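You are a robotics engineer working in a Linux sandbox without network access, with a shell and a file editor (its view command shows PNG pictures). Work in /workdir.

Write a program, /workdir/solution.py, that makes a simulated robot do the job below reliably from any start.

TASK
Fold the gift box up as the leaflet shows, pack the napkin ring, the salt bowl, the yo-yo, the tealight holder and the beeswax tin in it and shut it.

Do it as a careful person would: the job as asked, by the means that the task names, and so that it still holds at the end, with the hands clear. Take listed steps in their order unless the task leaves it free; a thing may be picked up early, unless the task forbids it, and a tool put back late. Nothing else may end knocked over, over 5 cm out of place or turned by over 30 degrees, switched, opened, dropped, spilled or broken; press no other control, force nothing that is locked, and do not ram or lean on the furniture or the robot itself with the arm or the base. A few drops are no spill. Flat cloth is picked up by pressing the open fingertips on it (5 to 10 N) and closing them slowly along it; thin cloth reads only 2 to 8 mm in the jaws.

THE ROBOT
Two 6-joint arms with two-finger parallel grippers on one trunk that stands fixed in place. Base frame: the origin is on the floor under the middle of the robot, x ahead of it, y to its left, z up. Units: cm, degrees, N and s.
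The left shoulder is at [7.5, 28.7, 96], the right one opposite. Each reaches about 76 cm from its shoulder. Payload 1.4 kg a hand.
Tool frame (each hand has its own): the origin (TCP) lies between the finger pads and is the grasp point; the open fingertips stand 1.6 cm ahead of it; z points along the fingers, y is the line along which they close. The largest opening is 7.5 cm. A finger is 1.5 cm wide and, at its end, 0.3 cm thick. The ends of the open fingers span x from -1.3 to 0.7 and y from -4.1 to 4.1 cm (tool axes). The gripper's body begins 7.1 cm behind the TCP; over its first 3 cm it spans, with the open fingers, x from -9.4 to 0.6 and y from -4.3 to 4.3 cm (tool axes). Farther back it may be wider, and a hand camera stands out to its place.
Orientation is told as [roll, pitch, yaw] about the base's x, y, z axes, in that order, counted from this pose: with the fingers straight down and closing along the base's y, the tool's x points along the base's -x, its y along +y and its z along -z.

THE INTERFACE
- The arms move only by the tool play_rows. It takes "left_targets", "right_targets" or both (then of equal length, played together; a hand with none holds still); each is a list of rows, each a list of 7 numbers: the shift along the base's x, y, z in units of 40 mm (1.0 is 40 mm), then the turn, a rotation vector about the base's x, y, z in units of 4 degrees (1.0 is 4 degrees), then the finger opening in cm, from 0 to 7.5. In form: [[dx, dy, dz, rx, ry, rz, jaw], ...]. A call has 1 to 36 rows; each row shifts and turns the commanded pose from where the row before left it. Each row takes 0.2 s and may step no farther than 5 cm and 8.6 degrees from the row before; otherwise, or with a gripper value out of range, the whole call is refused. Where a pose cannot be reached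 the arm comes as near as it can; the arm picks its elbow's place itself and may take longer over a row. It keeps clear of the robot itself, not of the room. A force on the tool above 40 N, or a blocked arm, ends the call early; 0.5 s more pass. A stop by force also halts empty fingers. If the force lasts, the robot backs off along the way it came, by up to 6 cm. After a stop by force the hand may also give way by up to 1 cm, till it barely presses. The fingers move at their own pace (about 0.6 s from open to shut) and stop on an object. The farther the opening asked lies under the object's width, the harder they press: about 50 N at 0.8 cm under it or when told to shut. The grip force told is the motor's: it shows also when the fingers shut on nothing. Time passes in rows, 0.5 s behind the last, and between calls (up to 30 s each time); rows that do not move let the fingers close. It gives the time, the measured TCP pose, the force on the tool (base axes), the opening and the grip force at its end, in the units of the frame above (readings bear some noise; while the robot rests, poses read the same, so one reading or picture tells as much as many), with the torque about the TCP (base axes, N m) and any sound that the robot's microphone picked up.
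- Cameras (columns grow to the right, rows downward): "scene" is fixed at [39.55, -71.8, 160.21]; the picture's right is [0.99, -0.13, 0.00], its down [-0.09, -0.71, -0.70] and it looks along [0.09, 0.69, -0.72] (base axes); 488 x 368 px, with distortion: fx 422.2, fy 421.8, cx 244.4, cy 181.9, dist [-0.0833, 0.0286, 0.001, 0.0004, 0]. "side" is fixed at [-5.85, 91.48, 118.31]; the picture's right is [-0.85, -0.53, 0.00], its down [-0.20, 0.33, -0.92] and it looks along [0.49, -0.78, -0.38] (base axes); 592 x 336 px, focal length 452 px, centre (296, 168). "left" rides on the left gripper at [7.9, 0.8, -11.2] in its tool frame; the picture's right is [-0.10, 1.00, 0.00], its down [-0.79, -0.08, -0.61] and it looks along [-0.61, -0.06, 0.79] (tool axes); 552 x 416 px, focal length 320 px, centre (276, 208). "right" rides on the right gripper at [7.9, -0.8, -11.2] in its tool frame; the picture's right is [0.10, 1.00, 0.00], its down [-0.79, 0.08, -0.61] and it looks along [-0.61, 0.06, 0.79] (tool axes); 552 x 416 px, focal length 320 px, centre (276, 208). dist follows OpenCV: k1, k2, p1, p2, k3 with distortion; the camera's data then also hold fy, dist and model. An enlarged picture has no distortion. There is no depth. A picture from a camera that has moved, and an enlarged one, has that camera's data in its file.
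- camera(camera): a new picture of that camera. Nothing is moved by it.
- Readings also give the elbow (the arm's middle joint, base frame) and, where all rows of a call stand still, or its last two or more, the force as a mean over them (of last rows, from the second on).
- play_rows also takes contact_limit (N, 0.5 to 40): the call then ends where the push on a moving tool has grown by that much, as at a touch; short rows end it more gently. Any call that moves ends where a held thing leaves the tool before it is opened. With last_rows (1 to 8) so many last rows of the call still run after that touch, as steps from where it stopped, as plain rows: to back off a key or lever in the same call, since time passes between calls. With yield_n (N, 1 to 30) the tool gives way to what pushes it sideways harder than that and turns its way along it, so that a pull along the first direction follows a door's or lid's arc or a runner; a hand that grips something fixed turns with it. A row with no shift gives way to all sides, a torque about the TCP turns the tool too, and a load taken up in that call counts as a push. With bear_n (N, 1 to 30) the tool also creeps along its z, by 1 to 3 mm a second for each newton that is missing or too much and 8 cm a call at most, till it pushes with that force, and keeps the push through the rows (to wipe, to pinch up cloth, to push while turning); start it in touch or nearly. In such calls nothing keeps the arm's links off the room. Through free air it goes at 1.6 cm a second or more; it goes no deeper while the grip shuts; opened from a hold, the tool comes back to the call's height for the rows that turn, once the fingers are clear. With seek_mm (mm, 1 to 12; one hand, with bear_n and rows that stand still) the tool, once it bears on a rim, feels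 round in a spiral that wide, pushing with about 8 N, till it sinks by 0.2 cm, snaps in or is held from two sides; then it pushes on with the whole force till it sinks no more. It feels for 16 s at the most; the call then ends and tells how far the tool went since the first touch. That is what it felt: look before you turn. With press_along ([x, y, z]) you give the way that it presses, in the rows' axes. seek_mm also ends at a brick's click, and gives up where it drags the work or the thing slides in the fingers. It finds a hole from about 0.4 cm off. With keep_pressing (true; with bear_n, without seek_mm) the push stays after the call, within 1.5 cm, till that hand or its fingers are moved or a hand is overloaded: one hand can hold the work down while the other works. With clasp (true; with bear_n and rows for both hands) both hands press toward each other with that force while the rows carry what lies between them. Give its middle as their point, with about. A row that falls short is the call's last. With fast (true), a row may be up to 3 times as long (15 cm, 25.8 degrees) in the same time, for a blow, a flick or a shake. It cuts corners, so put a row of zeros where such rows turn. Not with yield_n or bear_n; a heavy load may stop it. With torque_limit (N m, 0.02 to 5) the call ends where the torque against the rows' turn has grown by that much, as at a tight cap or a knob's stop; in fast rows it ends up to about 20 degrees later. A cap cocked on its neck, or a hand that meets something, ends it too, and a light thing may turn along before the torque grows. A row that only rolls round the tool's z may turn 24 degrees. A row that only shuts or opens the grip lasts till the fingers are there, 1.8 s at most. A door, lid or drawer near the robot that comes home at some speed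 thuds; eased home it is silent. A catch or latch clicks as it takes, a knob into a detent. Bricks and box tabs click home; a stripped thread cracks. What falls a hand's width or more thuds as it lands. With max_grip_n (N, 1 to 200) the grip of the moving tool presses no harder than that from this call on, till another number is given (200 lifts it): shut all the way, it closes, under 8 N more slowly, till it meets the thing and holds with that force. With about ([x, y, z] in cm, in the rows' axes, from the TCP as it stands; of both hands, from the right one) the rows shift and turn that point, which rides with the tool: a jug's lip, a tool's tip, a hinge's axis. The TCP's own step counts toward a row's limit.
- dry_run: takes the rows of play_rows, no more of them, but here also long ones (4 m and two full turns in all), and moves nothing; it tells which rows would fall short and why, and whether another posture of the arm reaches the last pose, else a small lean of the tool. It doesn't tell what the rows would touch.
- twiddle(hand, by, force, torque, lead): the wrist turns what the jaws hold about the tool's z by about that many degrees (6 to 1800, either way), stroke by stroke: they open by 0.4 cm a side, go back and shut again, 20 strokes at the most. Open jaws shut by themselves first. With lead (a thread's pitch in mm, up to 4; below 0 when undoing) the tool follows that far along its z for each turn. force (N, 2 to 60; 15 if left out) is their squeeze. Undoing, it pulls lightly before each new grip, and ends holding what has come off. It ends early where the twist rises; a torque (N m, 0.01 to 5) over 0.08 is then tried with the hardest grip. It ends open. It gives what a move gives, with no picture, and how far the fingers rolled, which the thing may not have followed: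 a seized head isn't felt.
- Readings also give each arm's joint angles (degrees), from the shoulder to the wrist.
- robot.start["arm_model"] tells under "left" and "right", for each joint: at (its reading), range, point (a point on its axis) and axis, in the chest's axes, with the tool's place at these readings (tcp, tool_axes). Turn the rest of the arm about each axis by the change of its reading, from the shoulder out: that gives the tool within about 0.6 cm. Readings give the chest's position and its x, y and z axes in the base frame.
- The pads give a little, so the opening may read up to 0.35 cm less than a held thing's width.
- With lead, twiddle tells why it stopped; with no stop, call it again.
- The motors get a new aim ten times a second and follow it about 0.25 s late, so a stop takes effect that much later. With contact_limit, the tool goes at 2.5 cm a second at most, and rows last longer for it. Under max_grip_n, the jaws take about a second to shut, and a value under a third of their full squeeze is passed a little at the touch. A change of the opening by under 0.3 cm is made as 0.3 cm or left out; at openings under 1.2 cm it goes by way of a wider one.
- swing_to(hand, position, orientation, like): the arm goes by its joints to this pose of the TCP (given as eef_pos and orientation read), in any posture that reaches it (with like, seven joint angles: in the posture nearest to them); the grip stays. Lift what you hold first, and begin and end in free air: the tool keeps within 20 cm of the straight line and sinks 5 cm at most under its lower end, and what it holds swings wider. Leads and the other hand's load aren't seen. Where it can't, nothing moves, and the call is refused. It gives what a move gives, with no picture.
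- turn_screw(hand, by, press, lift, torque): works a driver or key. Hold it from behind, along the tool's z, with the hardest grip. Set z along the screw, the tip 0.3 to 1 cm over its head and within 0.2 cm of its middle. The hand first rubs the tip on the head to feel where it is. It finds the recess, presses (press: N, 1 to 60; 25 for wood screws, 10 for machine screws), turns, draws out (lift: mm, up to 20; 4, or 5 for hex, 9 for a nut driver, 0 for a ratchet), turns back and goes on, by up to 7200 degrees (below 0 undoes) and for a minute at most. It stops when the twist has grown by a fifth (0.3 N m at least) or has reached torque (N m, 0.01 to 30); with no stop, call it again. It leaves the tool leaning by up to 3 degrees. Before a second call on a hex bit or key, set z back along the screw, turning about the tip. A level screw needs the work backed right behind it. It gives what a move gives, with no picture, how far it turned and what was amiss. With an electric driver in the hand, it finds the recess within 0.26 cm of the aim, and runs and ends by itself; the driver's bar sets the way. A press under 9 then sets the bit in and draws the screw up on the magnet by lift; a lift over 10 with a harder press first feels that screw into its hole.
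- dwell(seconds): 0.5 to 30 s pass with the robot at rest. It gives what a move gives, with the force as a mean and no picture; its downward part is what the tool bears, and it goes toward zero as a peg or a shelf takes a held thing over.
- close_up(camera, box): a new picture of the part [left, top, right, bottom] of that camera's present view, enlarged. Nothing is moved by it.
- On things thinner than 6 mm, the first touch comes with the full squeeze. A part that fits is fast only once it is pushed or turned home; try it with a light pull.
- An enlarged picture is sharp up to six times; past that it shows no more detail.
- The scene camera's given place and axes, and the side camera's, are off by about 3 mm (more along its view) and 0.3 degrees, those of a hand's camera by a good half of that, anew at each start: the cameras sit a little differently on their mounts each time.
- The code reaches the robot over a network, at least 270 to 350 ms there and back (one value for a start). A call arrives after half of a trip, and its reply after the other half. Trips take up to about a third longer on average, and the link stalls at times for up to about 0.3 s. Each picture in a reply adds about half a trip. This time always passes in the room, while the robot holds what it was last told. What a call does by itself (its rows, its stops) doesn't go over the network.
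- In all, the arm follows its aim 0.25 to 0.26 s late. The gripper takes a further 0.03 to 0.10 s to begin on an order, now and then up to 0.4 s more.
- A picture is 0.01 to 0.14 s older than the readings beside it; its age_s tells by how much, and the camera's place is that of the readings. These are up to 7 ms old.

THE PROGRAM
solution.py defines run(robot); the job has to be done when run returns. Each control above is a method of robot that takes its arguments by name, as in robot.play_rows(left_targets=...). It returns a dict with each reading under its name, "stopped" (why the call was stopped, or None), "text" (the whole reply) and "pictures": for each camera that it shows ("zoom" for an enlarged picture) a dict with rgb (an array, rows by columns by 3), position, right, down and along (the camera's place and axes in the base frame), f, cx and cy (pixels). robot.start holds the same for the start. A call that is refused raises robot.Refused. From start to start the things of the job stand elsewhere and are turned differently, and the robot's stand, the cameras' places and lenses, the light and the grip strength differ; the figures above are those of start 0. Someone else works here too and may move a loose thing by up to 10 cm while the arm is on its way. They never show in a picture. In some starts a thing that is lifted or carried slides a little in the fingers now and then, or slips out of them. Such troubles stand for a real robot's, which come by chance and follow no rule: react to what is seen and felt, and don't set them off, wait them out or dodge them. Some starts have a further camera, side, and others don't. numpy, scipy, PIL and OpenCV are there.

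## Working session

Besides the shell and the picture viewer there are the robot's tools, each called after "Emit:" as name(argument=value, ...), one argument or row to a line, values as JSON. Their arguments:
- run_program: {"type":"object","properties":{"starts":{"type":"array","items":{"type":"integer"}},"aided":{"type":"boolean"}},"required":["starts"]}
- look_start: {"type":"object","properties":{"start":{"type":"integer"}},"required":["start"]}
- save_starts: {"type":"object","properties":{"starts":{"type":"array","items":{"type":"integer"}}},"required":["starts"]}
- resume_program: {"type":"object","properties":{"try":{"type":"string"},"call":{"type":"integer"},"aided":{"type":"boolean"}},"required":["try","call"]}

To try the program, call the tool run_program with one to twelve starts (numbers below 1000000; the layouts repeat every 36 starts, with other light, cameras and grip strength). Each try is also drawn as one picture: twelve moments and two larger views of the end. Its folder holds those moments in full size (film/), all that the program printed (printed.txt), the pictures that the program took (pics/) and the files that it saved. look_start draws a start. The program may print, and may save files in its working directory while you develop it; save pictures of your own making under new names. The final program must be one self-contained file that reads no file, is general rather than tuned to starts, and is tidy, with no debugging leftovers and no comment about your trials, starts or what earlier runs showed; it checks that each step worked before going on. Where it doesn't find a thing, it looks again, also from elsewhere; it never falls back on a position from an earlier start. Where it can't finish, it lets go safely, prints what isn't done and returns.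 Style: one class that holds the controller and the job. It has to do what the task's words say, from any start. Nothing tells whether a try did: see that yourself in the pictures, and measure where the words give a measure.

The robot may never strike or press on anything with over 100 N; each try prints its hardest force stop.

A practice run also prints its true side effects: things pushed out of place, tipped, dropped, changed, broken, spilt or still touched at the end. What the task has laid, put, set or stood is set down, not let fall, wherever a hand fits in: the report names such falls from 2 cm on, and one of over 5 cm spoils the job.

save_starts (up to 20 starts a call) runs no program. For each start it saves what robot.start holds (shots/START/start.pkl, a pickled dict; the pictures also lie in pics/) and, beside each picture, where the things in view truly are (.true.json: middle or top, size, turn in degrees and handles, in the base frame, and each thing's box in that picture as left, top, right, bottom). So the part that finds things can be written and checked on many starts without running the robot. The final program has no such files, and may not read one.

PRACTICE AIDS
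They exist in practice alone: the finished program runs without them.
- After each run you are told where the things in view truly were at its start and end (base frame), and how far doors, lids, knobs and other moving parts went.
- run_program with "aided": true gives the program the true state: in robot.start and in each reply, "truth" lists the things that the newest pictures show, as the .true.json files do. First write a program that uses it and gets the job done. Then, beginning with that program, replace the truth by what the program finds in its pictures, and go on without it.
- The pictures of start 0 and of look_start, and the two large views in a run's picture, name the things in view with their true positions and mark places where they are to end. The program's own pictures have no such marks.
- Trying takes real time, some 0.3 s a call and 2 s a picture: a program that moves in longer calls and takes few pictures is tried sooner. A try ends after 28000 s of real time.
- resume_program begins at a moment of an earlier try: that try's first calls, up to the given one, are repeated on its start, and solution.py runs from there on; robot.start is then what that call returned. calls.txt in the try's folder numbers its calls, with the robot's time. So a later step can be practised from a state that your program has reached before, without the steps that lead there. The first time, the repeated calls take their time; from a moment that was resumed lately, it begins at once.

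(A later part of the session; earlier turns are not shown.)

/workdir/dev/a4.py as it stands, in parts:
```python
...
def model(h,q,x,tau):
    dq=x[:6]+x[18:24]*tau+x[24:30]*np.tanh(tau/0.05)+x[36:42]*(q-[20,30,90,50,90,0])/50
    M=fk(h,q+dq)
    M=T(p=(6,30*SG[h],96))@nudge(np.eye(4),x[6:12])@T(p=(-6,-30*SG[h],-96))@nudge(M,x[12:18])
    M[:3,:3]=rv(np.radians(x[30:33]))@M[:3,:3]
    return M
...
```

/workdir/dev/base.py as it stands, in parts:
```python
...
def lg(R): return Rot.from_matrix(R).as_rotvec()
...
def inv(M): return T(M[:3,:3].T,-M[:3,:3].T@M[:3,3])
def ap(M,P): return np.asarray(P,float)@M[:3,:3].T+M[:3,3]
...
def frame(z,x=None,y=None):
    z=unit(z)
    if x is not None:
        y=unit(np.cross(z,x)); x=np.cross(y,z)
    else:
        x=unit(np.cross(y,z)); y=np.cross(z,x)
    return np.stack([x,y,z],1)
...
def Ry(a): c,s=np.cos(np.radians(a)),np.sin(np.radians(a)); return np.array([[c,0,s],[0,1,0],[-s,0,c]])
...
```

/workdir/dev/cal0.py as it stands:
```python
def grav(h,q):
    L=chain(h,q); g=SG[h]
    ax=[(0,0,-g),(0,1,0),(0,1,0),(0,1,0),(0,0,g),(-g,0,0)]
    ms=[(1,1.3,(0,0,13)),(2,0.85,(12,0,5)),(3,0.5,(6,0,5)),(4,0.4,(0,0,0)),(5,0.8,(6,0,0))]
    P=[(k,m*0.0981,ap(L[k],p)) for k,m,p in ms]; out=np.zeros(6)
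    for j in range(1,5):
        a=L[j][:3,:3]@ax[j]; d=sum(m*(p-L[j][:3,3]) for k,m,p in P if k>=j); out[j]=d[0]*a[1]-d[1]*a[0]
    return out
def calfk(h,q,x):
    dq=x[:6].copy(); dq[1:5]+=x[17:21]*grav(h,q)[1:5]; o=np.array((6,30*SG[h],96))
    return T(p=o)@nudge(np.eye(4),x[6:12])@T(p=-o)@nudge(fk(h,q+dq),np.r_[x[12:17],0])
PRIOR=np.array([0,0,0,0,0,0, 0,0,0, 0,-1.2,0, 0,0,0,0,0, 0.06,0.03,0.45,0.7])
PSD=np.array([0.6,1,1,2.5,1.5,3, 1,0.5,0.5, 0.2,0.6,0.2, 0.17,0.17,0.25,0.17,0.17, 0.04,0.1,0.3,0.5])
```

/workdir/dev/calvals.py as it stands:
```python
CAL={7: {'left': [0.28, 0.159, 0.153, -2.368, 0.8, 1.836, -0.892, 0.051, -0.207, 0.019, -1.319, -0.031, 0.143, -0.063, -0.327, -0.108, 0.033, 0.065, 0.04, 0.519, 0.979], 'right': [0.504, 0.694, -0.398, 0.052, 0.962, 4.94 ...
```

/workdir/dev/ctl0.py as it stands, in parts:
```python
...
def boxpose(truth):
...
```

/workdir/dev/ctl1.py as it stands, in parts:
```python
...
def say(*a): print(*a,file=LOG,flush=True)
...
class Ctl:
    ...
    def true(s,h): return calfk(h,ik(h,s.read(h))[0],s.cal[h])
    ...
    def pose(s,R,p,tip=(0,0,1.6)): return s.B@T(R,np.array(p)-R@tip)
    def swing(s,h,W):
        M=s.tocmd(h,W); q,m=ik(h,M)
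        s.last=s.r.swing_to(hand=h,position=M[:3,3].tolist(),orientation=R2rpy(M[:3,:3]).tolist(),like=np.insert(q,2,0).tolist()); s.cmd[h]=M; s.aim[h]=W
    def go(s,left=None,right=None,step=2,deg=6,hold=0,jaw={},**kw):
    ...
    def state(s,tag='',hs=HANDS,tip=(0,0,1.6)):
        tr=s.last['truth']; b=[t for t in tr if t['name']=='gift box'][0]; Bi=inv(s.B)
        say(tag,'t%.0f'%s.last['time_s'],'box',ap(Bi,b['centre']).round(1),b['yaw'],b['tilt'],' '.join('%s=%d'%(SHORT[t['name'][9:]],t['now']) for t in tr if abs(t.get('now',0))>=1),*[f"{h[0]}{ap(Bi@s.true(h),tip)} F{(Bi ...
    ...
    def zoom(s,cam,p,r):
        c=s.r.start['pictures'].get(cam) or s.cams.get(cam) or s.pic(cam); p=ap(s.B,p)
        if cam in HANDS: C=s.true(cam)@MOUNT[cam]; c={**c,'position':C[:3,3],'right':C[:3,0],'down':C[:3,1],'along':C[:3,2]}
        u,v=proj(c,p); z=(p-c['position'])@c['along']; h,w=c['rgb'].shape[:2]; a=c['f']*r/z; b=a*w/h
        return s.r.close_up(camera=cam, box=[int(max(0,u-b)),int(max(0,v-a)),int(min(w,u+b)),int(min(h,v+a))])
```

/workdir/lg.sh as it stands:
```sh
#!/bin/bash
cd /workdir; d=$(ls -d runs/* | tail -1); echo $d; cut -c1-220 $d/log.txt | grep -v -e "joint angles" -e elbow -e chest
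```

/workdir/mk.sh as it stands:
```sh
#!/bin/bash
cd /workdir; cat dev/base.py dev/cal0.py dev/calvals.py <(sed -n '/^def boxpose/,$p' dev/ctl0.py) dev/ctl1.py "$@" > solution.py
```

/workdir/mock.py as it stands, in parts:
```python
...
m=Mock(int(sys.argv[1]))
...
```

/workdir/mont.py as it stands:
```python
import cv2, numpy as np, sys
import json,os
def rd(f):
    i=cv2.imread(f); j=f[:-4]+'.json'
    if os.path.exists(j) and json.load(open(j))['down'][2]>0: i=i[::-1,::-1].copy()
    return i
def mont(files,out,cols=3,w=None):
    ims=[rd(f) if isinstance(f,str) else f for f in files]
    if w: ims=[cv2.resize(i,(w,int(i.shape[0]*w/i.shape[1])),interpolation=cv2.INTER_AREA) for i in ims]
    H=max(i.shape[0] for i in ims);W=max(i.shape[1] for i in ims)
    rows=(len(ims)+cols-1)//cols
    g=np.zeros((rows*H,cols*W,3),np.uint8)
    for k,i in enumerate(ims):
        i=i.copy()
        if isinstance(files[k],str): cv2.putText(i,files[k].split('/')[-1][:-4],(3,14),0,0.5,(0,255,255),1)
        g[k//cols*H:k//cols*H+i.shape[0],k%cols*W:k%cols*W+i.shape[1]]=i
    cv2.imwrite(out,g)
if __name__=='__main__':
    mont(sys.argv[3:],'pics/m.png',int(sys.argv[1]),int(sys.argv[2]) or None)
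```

```bash
cd /workdir; d=$(ls -d runs/* | tail -1); python3 mont.py 3 400 $(ls $d/pics/*zoom.png | head -6)
```

```text
(no output)
```

View /workdir/pics/m.png

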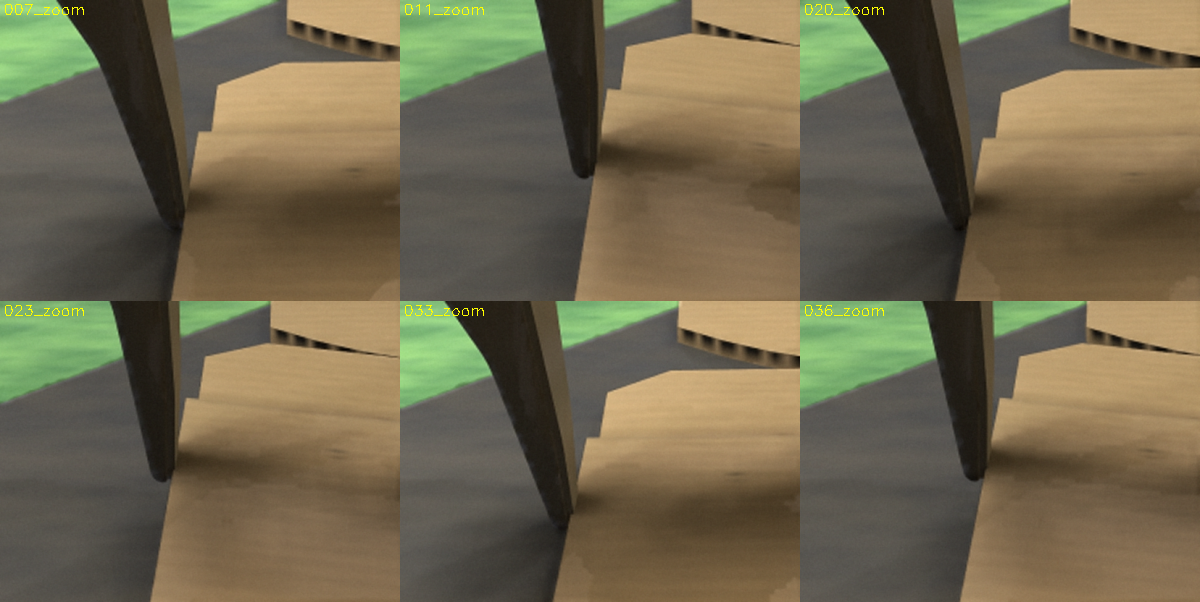

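```bash
cd /workdir; cat > dev/e7.py <<'E'
def run(robot):
    s=Ctl(robot,CAL[7])
    Rr=frame((0.2,0.4,-1),x=(-0.1,-1,0)); Rl=frame((0,0,-1),x=(0,1,0))  # tool y = +box x
    tip=(0,-3.9,1.6)
    P=lambda t,x,z: s.pose(Ry(-t)@Rl,(x,8,z),tip)
    s.swing('left',P(45,-15,6)); s.swing('right',s.pose(Rr,(3,-7,4)))
    s.go(right=s.pose(Rr,(3,-7,-2.5)),step=0.5,jaw={'right':0})
    def ang(): return [t['now'] for t in s.last['truth'] if t['name']=='gift box left side'][0]
    def st(t): s.state(t,['left'],tip)
    for t in (45,30,15):
        s.B=boxpose(s.last['truth'])
        s.go(left=P(t,-15,2)); s.go(left=P(t,-14.7,-0.3),step=0.5); st('down')
        for x,z in ((-13,-0.3),(-12,-0.3),(-12,0.5),(-12,1.5),(-11.5,2.5)):
            s.go(left=P(t,x,z),step=0.5); st(' %s %s'%(x,z))
        if ang()>15: break
        s.go(left=P(t,-15,2))
    else: return
    for t,x,z in ((30,-11,2.5),(10,-10,2.5),(0,-9,2.5),(0,-8,3),(0,-7,3),(0,-5.5,2.5)):
        s.go(left=P(t,x,z),step=0.5); st('in %s'%x)
        s.go(left=P(t,-14,1.5),step=1); st('   out')
    s.last=robot.dwell(seconds=30); st('later')
E
./mk.sh dev/e7.py; python3 mock.py 7
```

```text
mock ok 27 calls
```

Emit:
run_program(
  starts=[7],
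  aided=true,
)

```text
start 7: the program ran to its end; ended at 41 s after 27 calls; force stops 0; side effects: gift box is still touched; picture: runs/017_start7/film.png
truly, at the start (base frame, cm): gift box middle [42.7, 7.7, 74.1], turned 23.0 degrees; napkin ring middle [27.1, -15.5, 75.2], turned 51.0 degrees; gift box inside top [42.7, 7.9, 74.3], turned 23.0 degrees; salt bowl middle [35.4, -21.7, 75.2], turned -157.0 degrees; yo-yo middle [56.1, -23.1, 75.2], turned 11.0 degrees; tealight holder middle [25.9, -23.5, 75.2], turned -94.0 degrees; beeswax tin middle [42.2, -41.3, 75.0], turned 75.0 degrees; gift box left side middle [32.1, 3.1, 74.1], turned to 0.0 degrees (shut 90.0, open 0.0); gift box left front ear middle [37.0, -8.1, 74.1], turned to -0.0 degrees (shut 90.0, open 0.0); gift box left back ear middle [27.3, 14.2, 74.1], turned to 0.0 degrees (shut 90.0, open 0.0); gift box front wall middle [47.6, -3.4, 74.1], turned to -0.0 degrees (shut 90.0, open 0.0); gift box back wall middle [37.9, 18.8, 74.1], turned to -0.0 degrees (shut 90.0, open 0.0); gift box wall top middle [48.7, -6.0, 74.1], turned to -0.0 degrees (shut 90.0, open 0.0); gift box inner wall middle [49.8, -8.5, 74.1], turned to 0.0 degrees (shut 90.0, open 0.0); gift box left lid wing middle [23.5, 25.6, 74.1], turned to 0.0 degrees (shut 90.0, open 0.0); gift box right side middle [53.4, 12.3, 74.1], turned to 0.0 degrees (shut 90.0, open 0.0)
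truly, at the end (base frame, cm): gift box middle [45.5, 9.7, 74.1], turned 14.0 degrees; napkin ring middle [27.1, -15.5, 75.2], turned 51.0 degrees; gift box inside top [45.4, 9.8, 74.3], turned 14.0 degrees; salt bowl middle [35.4, -21.7, 75.2], turned -157.0 degrees; yo-yo middle [56.1, -23.1, 75.2], turned 11.0 degrees; tealight holder middle [25.9, -23.5, 75.2], turned -94.0 degrees; beeswax tin middle [42.2, -41.3, 75.0], turned 75.0 degrees; gift box front wall middle [48.4, -2.1, 74.2], turned to 0.0 degrees (shut 90.0, open 0.0); gift box left back ear middle [31.3, 18.5, 74.2], turned to 0.0 degrees (shut 90.0, open 0.0); gift box wall top middle [49.1, -4.8, 74.2], turned to -0.0 degrees (shut 90.0, open 0.0); gift box left side middle [34.2, 6.8, 74.2], turned to 0.1 degrees (shut 90.0, open 0.0); gift box right front ear middle [59.7, 0.6, 74.2], turned to 0.0 degrees (shut 90.0, open 0.0); gift box inner wall middle [49.8, -7.5, 74.2], turned to -0.0 degrees (shut 90.0, open 0.0); gift box right side middle [56.7, 12.5, 74.2], turned to 0.0 degrees (shut 90.0, open 0.0); gift box back wall middle [42.5, 21.4, 74.1], turned to -0.0 degrees (shut 90.0, open 0.0); gift box left front ear middle [37.2, -5.1, 74.2], turned to 0.0 degrees (shut 90.0, open 0.0)
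truly, parts that move: gift box left side turns from 90 (shut) to 0 (open) degrees: 0 at the start, 0 to 0.1 on the way, 0.1 at the end; gift box left front ear turns from 90 (shut) to 0 (open) degrees: -0 at the start, -0 to -0 on the way, 0 at the end; gift box left back ear turns from 90 (shut) to 0 (open) degrees: 0 at the start, 0 to 0 on the way, 0 at the end; gift box front wall turns from 90 (shut) to 0 (open) degrees: -0 at the start, -0 to -0 on the way, 0 at the end; gift box back wall turns from 90 (shut) to 0 (open) degrees: -0 at the start, -0 to -0 on the way, -0 at the end; gift box wall top turns from 90 (shut) to 0 (open) degrees: -0 at the start, -0 to -0 on the way, -0 at the end; gift box inner wall turns from 90 (shut) to 0 (open) degrees: 0 at the start, 0 to 0 on the way, -0 at the end; gift box left lid wing turns from 90 (shut) to 0 (open) degrees: 0 at the start, 0 to 0 on the way, 0 at the end
```

```bash
cd /workdir; ./lg.sh
```

```text
runs/017_start7
down t10 box [-0.  -0.   0.1] 24.0 0  l[-14.92   7.83   0.09] F[-1.7 -0.1  5.2]
 -13 -0.3 t11 box [0.7 0.1 0.2] 22.0 0  l[-13.45   7.46   0.14] F[-1.7  0.3  1.5]
 -12 -0.3 t13 box [1.7 0.4 0.1] 20.0 0  l[-12.19   7.68   0.13] F[-0.9 -1.   2.8]
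 -12 0.5 t14 box [1.7 0.4 0.1] 19.0 0  l[-12.18   7.94   0.29] F[-0.3 -1.7 -1.3]
 -12 1.5 t15 box [1.7 0.4 0.1] 19.0 0  l[-12.17   8.07   1.23] F[-0.2  0.2  0.1]
 -11.5 2.5 t16 box [1.7 0.4 0.1] 19.0 0  l[-11.65   8.08   2.22] F[-0.4  0.1 -1.9]
down t21 box [0.  0.  0.1] 19.0 0  l[-14.65   7.9    0.15] F[-1.9  1.   4. ]
 -13 -0.3 t23 box [0.  0.  0.1] 19.0 0  l[-14.52   7.91   0.17] F[-7.   1.4  5.6]
 -12 -0.3 t24 box [0.  0.  0.1] 19.0 0  l[-14.44   7.88   0.12] F[-9.4  0.  10.3]
 -12 0.5 t25 box [0.7 0.2 0.1] 17.0 0  l[-13.1    8.35   0.43] F[-2.3  0.3  0.7]
 -12 1.5 t26 box [0.7 0.2 0.1] 17.0 0  l[-12.47   8.13   1.08] F[ 0.1  0.1 -0.6]
 -11.5 2.5 t28 box [0.7 0.2 0.1] 17.0 0  l[-11.94   8.01   2.11] F[-0.7  1.4  0. ]
down t32 box [0.  0.  0.1] 17.0 0  l[-14.67   7.8    0.17] F[-1.4 -1.1  5.5]
 -13 -0.3 t34 box [0.  0.  0.1] 17.0 0  l[-14.52   7.79   0.15] F[-5.4  0.1  6.5]
 -12 -0.3 t35 box [0.  0.  0.1] 17.0 0  l[-14.19   7.86   0.14] F[-6.2 -1.7  6.4]
 -12 0.5 t37 box [0.4 0.1 0.2] 15.0 0  l[-13.5    8.31   0.26] F[-1.6  0.4 -0.1]
 -12 1.5 t38 box [0.7 0.2 0.1] 14.0 0  l[-12.37   7.91   1.27] F[-0.2 -1.2 -0.4]
 -11.5 2.5 t39 box [0.7 0.2 0.1] 14.0 0  l[-11.83   8.01   2.09] F[-0.1 -0.1 -0.1]
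```

```bash
cd /workdir; cat > dev/e8.py <<'E'
def run(robot):
    s=Ctl(robot,CAL[7])
    Rr=frame((0,0.8,-1),x=(-0.1,-1,0)); Rl=frame((0,0,-1),x=(0,1,0))  # tool y = +box x
    s.swing('left',s.pose(Rl,(-11,5,10))); s.swing('right',s.pose(Rr,(-8,-22,6)))
    P=lambda roll,xi,z,w: s.pose(Ry(roll)@Rl,(xi,5,z),(0,w/2,1.6))
    def ang(): return [t['now'] for t in s.last['truth'] if t['name']=='gift box left side'][0]
    def st(t):
        w=s.last['left_gripper_width']; M=inv(s.B)@s.true('left'); b=s.last['truth'][0]
        say(t,'ang',ang(),'w',w,s.last['left_gripper_force'],'roll %.0f'%np.degrees(np.arcsin(-M[2,1])),ap(inv(s.B),b['centre']).round(1),b['tilt'],ap(M,(0,w/2,1.6)).round(1))
    r0=-4
    for F in (8,8,8,8,8,8):
        s.B=boxpose(s.last['truth'])
        s.go(left=P(r0,-7.1,1.5,7.5),jaw={'left':7.5},hold=1)
        s.go(left=P(r0,-7.1,-2,7.5),step=0.5)
        s.go(left=P(r0,-7.4,-2,6.6),jaw={'left':0},hold=3,max_grip_n=F)
        s.go(left=P(18,-7.4,-2,6.5),deg=8); st('roll'); a=ang()
        s.go(left=s.aim['left'],jaw={'left':7.5},hold=1)
        s.go(left=P(0,-7.1,5,7.5)); st('   up')
        if a>18: break
    else: return
    for r,w1 in ((0,5),(0,3),(0,1),(15,1),(30,1)):
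        s.B=boxpose(s.last['truth'])
        s.go(left=P(0,-7.5,1.5,7.5),jaw={'left':7.5},hold=1,max_grip_n=15)
        s.go(left=P(5,-7.7,-1.5,7.5),step=0.5)
        for w,rr in ((6,15),(5,30),(4,30),(3,25),(2,(25+r)/2),(1,r)):
            if w>=w1: s.go(left=P(rr,-8.5,-1.5,w),jaw={'left':w},hold=1)
            if w==w1: st(' close')
        s.zoom('right',(-10,5,2),5)
        s.go(left=P(0,-6.5,1,7.5),jaw={'left':7.5},hold=1,step=0.5); s.go(left=P(0,-6.5,6,7.5),hold=1); st('free')
    s.last=robot.dwell(seconds=30); st('later')
E
./mk.sh dev/e8.py; python3 mock.py 7
```

```text
mock ok 38 calls
```

Emit:
run_program(
  starts=[7],
  aided=true,
)

```text
start 7: the program ran to its end; ended at 70 s after 38 calls; force stops 0; side effects: none; picture: runs/018_start7/film.png
truly, at the start (base frame, cm): gift box middle [42.7, 7.7, 74.1], turned 23.0 degrees; napkin ring middle [27.1, -15.5, 75.2], turned 51.0 degrees; gift box inside top [42.7, 7.9, 74.3], turned 23.0 degrees; salt bowl middle [35.4, -21.7, 75.2], turned -157.0 degrees; yo-yo middle [56.1, -23.1, 75.2], turned 11.0 degrees; tealight holder middle [25.9, -23.5, 75.2], turned -94.0 degrees; beeswax tin middle [42.2, -41.3, 75.0], turned 75.0 degrees; gift box left side middle [32.1, 3.1, 74.1], turned to 0.0 degrees (shut 90.0, open 0.0); gift box left front ear middle [37.0, -8.1, 74.1], turned to -0.0 degrees (shut 90.0, open 0.0); gift box left back ear middle [27.3, 14.2, 74.1], turned to 0.0 degrees (shut 90.0, open 0.0); gift box front wall middle [47.6, -3.4, 74.1], turned to -0.0 degrees (shut 90.0, open 0.0); gift box back wall middle [37.9, 18.8, 74.1], turned to -0.0 degrees (shut 90.0, open 0.0); gift box wall top middle [48.7, -6.0, 74.1], turned to -0.0 degrees (shut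 90.0, open 0.0); gift box inner wall middle [49.8, -8.5, 74.1], turned to 0.0 degrees (shut 90.0, open 0.0); gift box left lid wing middle [23.5, 25.6, 74.1], turned to 0.0 degrees (shut 90.0, open 0.0); gift box right side middle [53.4, 12.3, 74.1], turned to 0.0 degrees (shut 90.0, open 0.0)
truly, at the end (base frame, cm): gift box middle [40.6, 6.8, 74.2], turned 21.0 degrees; napkin ring middle [27.1, -15.5, 75.2], turned 51.0 degrees; gift box inside top [40.6, 6.9, 74.3], turned 21.0 degrees; salt bowl middle [35.4, -21.7, 75.2], turned -157.0 degrees; yo-yo middle [56.1, -23.1, 75.2], turned 11.0 degrees; tealight holder middle [25.9, -23.5, 75.2], turned -94.0 degrees; beeswax tin middle [42.2, -41.3, 75.0], turned 75.0 degrees; gift box left side middle [29.8, 2.7, 74.4], turned to 5.2 degrees (shut 90.0, open 0.0); gift box left back ear middle [25.5, 14.0, 74.4], turned to 0.0 degrees (shut 90.0, open 0.0); gift box inner wall middle [46.9, -9.7, 74.2], turned to -0.0 degrees (shut 90.0, open 0.0); gift box wall top middle [45.9, -7.2, 74.2], turned to -0.0 degrees (shut 90.0, open 0.0); gift box front wall middle [44.9, -4.6, 74.2], turned to 0.0 degrees (shut 90.0, open 0.0); gift box back wall middle [36.3, 18.1, 74.2], turned to 0.0 degrees (shut 90.0, open 0.0); gift box left front ear middle [34.1, -8.8, 74.4], turned to 0.0 degrees (shut 90.0, open 0.0); gift box left lid wing middle [22.2, 25.5, 74.2], turned to 0.0 degrees (shut 90.0, open 0.0); gift box right front ear middle [55.8, -0.6, 74.2], turned to 0.0 degrees (shut 90.0, open 0.0)
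truly, parts that move: gift box left side turns from 90 (shut) to 0 (open) degrees: 0 at the start, 0 to 5.5 on the way, 5.2 at the end; gift box left front ear turns from 90 (shut) to 0 (open) degrees: -0 at the start, -0 to -0 on the way, 0 at the end; gift box left back ear turns from 90 (shut) to 0 (open) degrees: 0 at the start, 0 to 0 on the way, 0 at the end; gift box front wall turns from 90 (shut) to 0 (open) degrees: -0 at the start, -0 to -0 on the way, 0 at the end; gift box back wall turns from 90 (shut) to 0 (open) degrees: -0 at the start, -0 to -0 on the way, 0 at the end; gift box wall top turns from 90 (shut) to 0 (open) degrees: -0 at the start, -0 to -0 on the way, -0 at the end; gift box inner wall turns from 90 (shut) to 0 (open) degrees: 0 at the start, 0 to 0 on the way, -0 at the end; gift box left lid wing turns from 90 (shut) to 0 (open) degrees: 0 at the start, 0 to 0 on the way, 0 at the end
```

```bash
cd /workdir; ./lg.sh
```

```text
runs/018_start7
roll ang 0.0 w 4.75 0.0 roll 18 [-0.2 -0.   0.1] 0 [-8.3  4.7  0.5]
   up ang 0.0 w 7.51 0.0 roll 0 [-0.2 -0.   0.2] 0 [-7.  5.  5.]
roll ang 0.1 w 1.59 0.1 roll 17 [-0.9 -0.1  0.1] 0 [-9.4  4.5  0.5]
   up ang 0.1 w 7.51 0.1 roll 0 [-0.6  0.1  0.1] 0 [-7.1  5.   5. ]
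roll ang 0.3 w 4.59 0.0 roll 17 [-0.4 -0.   0.1] 0 [-8.3  4.7  0.5]
   up ang 0.3 w 7.45 0.0 roll 0 [-0.4 -0.   0.2] 0 [-7.3  4.9  4.9]
roll ang 0.3 w 4.08 0.1 roll 18 [-0.5 -0.1  0.1] 0 [-8.6  4.6  0.5]
   up ang 0.3 w 7.45 0.0 roll 0 [-0.5 -0.1  0.2] 0 [-7.3  4.8  4.8]
roll ang 5.1 w 3.16 0.1 roll 18 [-0.6 -0.1  0.1] 0 [-8.8  4.6  0.5]
   up ang 5.1 w 7.48 0.1 roll 0 [-0.5 -0.   0.2] 0 [-7.1  4.7  4.8]
roll ang 5.2 w 4.05 0.1 roll 18 [-0.3 -0.1  0.1] 0 [-8.8  4.6  0.5]
   up ang 5.2 w 7.51 0.0 roll 0 [-0.3 -0.   0.2] 0 [-7.1  4.8  4.9]
```

```bash
cd /workdir && ls && cat dev/base.py && cat dev/ctl1.py && cat mk.sh
```

```text
dev
lg.sh
mk.sh
mock.py
mont.py
pics
rect.py
runs
shots
showtruth.py
solution.py
start0
import numpy as np, cv2, time, pickle
from scipy.spatial.transform import Rotation as Rot
from scipy.optimize import least_squares
np.set_printoptions(precision=2,suppress=True,linewidth=200)
R0=np.diag([-1.,1,-1])
def rv(v): return Rot.from_rotvec(v).as_matrix()
def lg(R): return Rot.from_matrix(R).as_rotvec()
def unit(v): v=np.asarray(v,float); return v/np.linalg.norm(v)
def rot(ax,deg): return rv(unit(ax)*np.radians(deg))
def T(R=np.eye(3),p=(0,0,0)):
    M=np.eye(4); M[:3,:3]=R; M[:3,3]=p; return M
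def inv(M): return T(M[:3,:3].T,-M[:3,:3].T@M[:3,3])
def ap(M,P): return np.asarray(P,float)@M[:3,:3].T+M[:3,3]
def rpy2R(o): return Rot.from_euler('xyz',o,degrees=True).as_matrix()@R0
def R2rpy(R): return Rot.from_matrix(R@R0).as_euler('xyz',degrees=True)
def frame(z,x=None,y=None):
    z=unit(z)
    if x is not None:
        y=unit(np.cross(z,x)); x=np.cross(y,z)
    else:
        x=unit(np.cross(y,z)); y=np.cross(z,x)
    return np.stack([x,y,z],1)
J=[0,1,3,4,5,6]
SG={'left':1,'right':-1}
LO=np.array([-148,-88,2,-88,2,-118.]); HI=np.array([173,118,175,88,178,118.])
FA=np.hypot(24.5,6); FB=np.degrees(np.arctan2(6,24.5))
def Rx(a): c,s=np.cos(np.radians(a)),np.sin(np.radians(a)); return np.array([[1,0,0],[0,c,-s],[0,s,c]])
def Ry(a): c,s=np.cos(np.radians(a)),np.sin(np.radians(a)); return np.array([[c,0,s],[0,1,0],[-s,0,c]])
def Rz(a): c,s=np.cos(np.radians(a)),np.sin(np.radians(a)); return np.array([[c,-s,0],[s,c,0],[0,0,1]])
def chain(h,q):
    g=SG[h]
    L=[T(Rz(-g*q[0]),(5.99,30*g,96))]
    for R,p in ((Ry(q[1]),(2,0,0)),(Ry(q[2]-90),(0,0,26.4)),(Ry(q[3]),(24.5,0,6)),(Rz(g*(q[4]-90)),(7.4,0,0)),(Rx(-g*q[5]),(0,0,0)),(Ry(90),(16.62,0,-4.4))):
        L.append(L[-1]@T(R,p))
    return L
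def fk(h,q): return chain(h,q)[-1]
def ik(h,M):
    """joint angles and the least margin to a limit (deg); negative if out of reach"""
    g=SG[h]; w=ap(M,(-4.4,0,-16.62))-(5.99,30*g,96)
    a=np.degrees(np.arctan2(w[1],w[0])); R=Rz(-a)@M[:3,:3]@Ry(-90); z=R[:,0]
    b=np.degrees(np.arcsin(np.clip(z[1],-1,1))); ph=np.degrees(np.arctan2(-z[2],z[0]))
    if ph<-90: ph+=360
    X=Rz(-b)@Ry(-ph)@R; r=np.degrees(np.arctan2(X[2,1],X[1,1]))
    u=np.hypot(w[0],w[1])-2-7.4*np.cos(np.radians(ph)); v=w[2]+7.4*np.sin(np.radians(ph)); d=np.hypot(u,v)
    e=np.degrees(np.arccos(np.clip((d*d-26.4**2-FA**2)/(2*26.4*FA),-1,1)))
    q2=np.degrees(np.arctan2(u,v)-np.arctan2(FA*np.sin(np.radians(e)),26.4+FA*np.cos(np.radians(e))))
    q3=e+FB
    q=np.array([-g*a,q2,q3,ph-q2-q3+90,90+g*b,-g*r])
    return q,min(np.min(q-LO),np.min(HI-q),(26.4+FA-0.3-d)*8)
def proj(c,P):
    d=np.asarray(P)-c['position']; z=d@c['along']; x=(d@c['right'])/z; y=(d@c['down'])/z
    if 'dist' in c:
        k1,k2,p1,p2,k3=c['dist']; r=x*x+y*y; g=1+k1*r+k2*r*r+k3*r**3
        x,y=x*g+2*p1*x*y+p2*(r+2*x*x),y*g+p1*(r+2*y*y)+2*p2*x*y
    return np.stack([c['cx']+c['f']*x,c['cy']+c.get('fy',c['f'])*y],-1)
def camT(c): return T(Rot.from_matrix(np.stack([c['right'],c['down'],c['along']],1)).as_matrix(),c['position'])
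def nudge(C,x): return C@T(rv(np.radians(x[3:6])),x[:3])
HANDS=('left','right')
LOG=open('log.txt','w')
def say(*a): print(*a,file=LOG,flush=True)
def lerp(A,B,t): return T(rv(lg(B[:3,:3]@A[:3,:3].T)*t)@A[:3,:3],A[:3,3]+t*(B[:3,3]-A[:3,3]))
SHORT={'left front ear':'LFE','right front ear':'RFE','left back ear':'LBE','right back ear':'RBE','left side':'LS','right side':'RS','front wall':'FW','wall top':'WT','inner wall':'IW','back wall':'BW','lid':'LID','left lid wing':'LW','right lid wing':'RW','lid flap':'FL'}
MOUNT={h:T(Rot.from_matrix([[-0.097*g,-0.787,-0.61],[0.995,-0.077*g,-0.06*g],[0,-0.612,0.791]]).as_matrix(),(7.95,0.8*g,-11.25)) for h,g in SG.items()}
class Ctl:
    def __init__(s,robot,cal):
        s.r=robot; s.last=robot.start; s.jaw={h:float(np.clip(s.last[h+'_gripper_width'],0,7.5)) for h in HANDS}
        s.cal={h:np.array(cal[h]) for h in HANDS}
        s.cmd={h:s.read(h) for h in HANDS}; s.B=boxpose(robot.start['truth']); s.aim={h:s.true(h) for h in HANDS}
        s.cams={}
    def read(s,h): return T(rpy2R(s.last[h+'_orientation']),s.last[h+'_eef_pos'])
    def q(s,h): return np.array(s.last[h+'_joint angles'])[J]
    def true(s,h): return calfk(h,ik(h,s.read(h))[0],s.cal[h])
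    def tocmd(s,h,W):
        M=W
        for i in range(3):
            E=calfk(h,ik(h,M)[0],s.cal[h]); M=T(W[:3,:3]@E[:3,:3].T@M[:3,:3],M[:3,3]+W[:3,3]-E[:3,3])
        return M
    def pose(s,R,p,tip=(0,0,1.6)): return s.B@T(R,np.array(p)-R@tip)
    def swing(s,h,W):
        M=s.tocmd(h,W); q,m=ik(h,M)
        s.last=s.r.swing_to(hand=h,position=M[:3,3].tolist(),orientation=R2rpy(M[:3,:3]).tolist(),like=np.insert(q,2,0).tolist()); s.cmd[h]=M; s.aim[h]=W
    def go(s,left=None,right=None,step=2,deg=6,hold=0,jaw={},**kw):
        W={h:(w if isinstance(w,list) else [w]) for h,w in (('left',left),('right',right)) if w is not None}
        s.jaw.update(jaw); rows={h:[] for h in W}
        for k in range(max(map(len,W.values()))):
            G={h:W[h][min(k,len(W[h])-1)] for h in W}
            n=int(np.ceil(max(max(np.linalg.norm(G[h][:3,3]-s.aim[h][:3,3])/step,np.degrees(np.linalg.norm(lg(G[h][:3,:3]@s.aim[h][:3,:3].T)))/deg,1e-3) for h in W)))
            for h in W:
                for i in range(n):
                    M=s.tocmd(h,lerp(s.aim[h],G[h],(i+1)/n)); q,m=ik(h,M)
                    if m<0: say('LIMIT',h,q,m); raise RuntimeError('limit')
                    rows[h].append([*((M[:3,3]-s.cmd[h][:3,3])/4),*(np.degrees(lg(M[:3,:3]@s.cmd[h][:3,:3].T))/4),s.jaw[h]]); s.cmd[h]=M
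                s.aim[h]=G[h]
        for h in W: rows[h]+=[[0]*6+[s.jaw[h]]]*hold
        for i in range(0,len(rows[h]),36):
            s.last=s.r.play_rows(**{h+'_targets':np.array(rows[h][i:i+36]).tolist() for h in W},**kw)
            if s.last['stopped']:
                say('STOPPED',s.last['stopped'])
                for h in W: s.cmd[h]=s.read(h); s.aim[h]=s.true(h)
                return
            for k in s.last:
                if 'sound' in k or 'heard' in k or 'short' in k: say('   ',k,s.last[k])
    def state(s,tag='',hs=HANDS,tip=(0,0,1.6)):
        tr=s.last['truth']; b=[t for t in tr if t['name']=='gift box'][0]; Bi=inv(s.B)
        say(tag,'t%.0f'%s.last['time_s'],'box',ap(Bi,b['centre']).round(1),b['yaw'],b['tilt'],' '.join('%s=%d'%(SHORT[t['name'][9:]],t['now']) for t in tr if abs(t.get('now',0))>=1),*[f"{h[0]}{ap(Bi@s.true(h),tip)} F{(Bi[:3,:3]@s.last[h+'_contact_force']).round(1)}" for h in hs])
    def pic(s,h):
        r=s.r.camera(camera=h); s.last={**s.last,'truth':r['truth']}; s.cams[h]=r['pictures'][h]; return r['pictures'][h]
    def zoom(s,cam,p,r):
        c=s.r.start['pictures'].get(cam) or s.cams.get(cam) or s.pic(cam); p=ap(s.B,p)
        if cam in HANDS: C=s.true(cam)@MOUNT[cam]; c={**c,'position':C[:3,3],'right':C[:3,0],'down':C[:3,1],'along':C[:3,2]}
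        u,v=proj(c,p); z=(p-c['position'])@c['along']; h,w=c['rgb'].shape[:2]; a=c['f']*r/z; b=a*w/h
        return s.r.close_up(camera=cam, box=[int(max(0,u-b)),int(max(0,v-a)),int(min(w,u+b)),int(min(h,v+a))])
#!/bin/bash
cd /workdir; cat dev/base.py dev/cal0.py dev/calvals.py <(sed -n '/^def boxpose/,$p' dev/ctl0.py) dev/ctl1.py "$@" > solution.py
```

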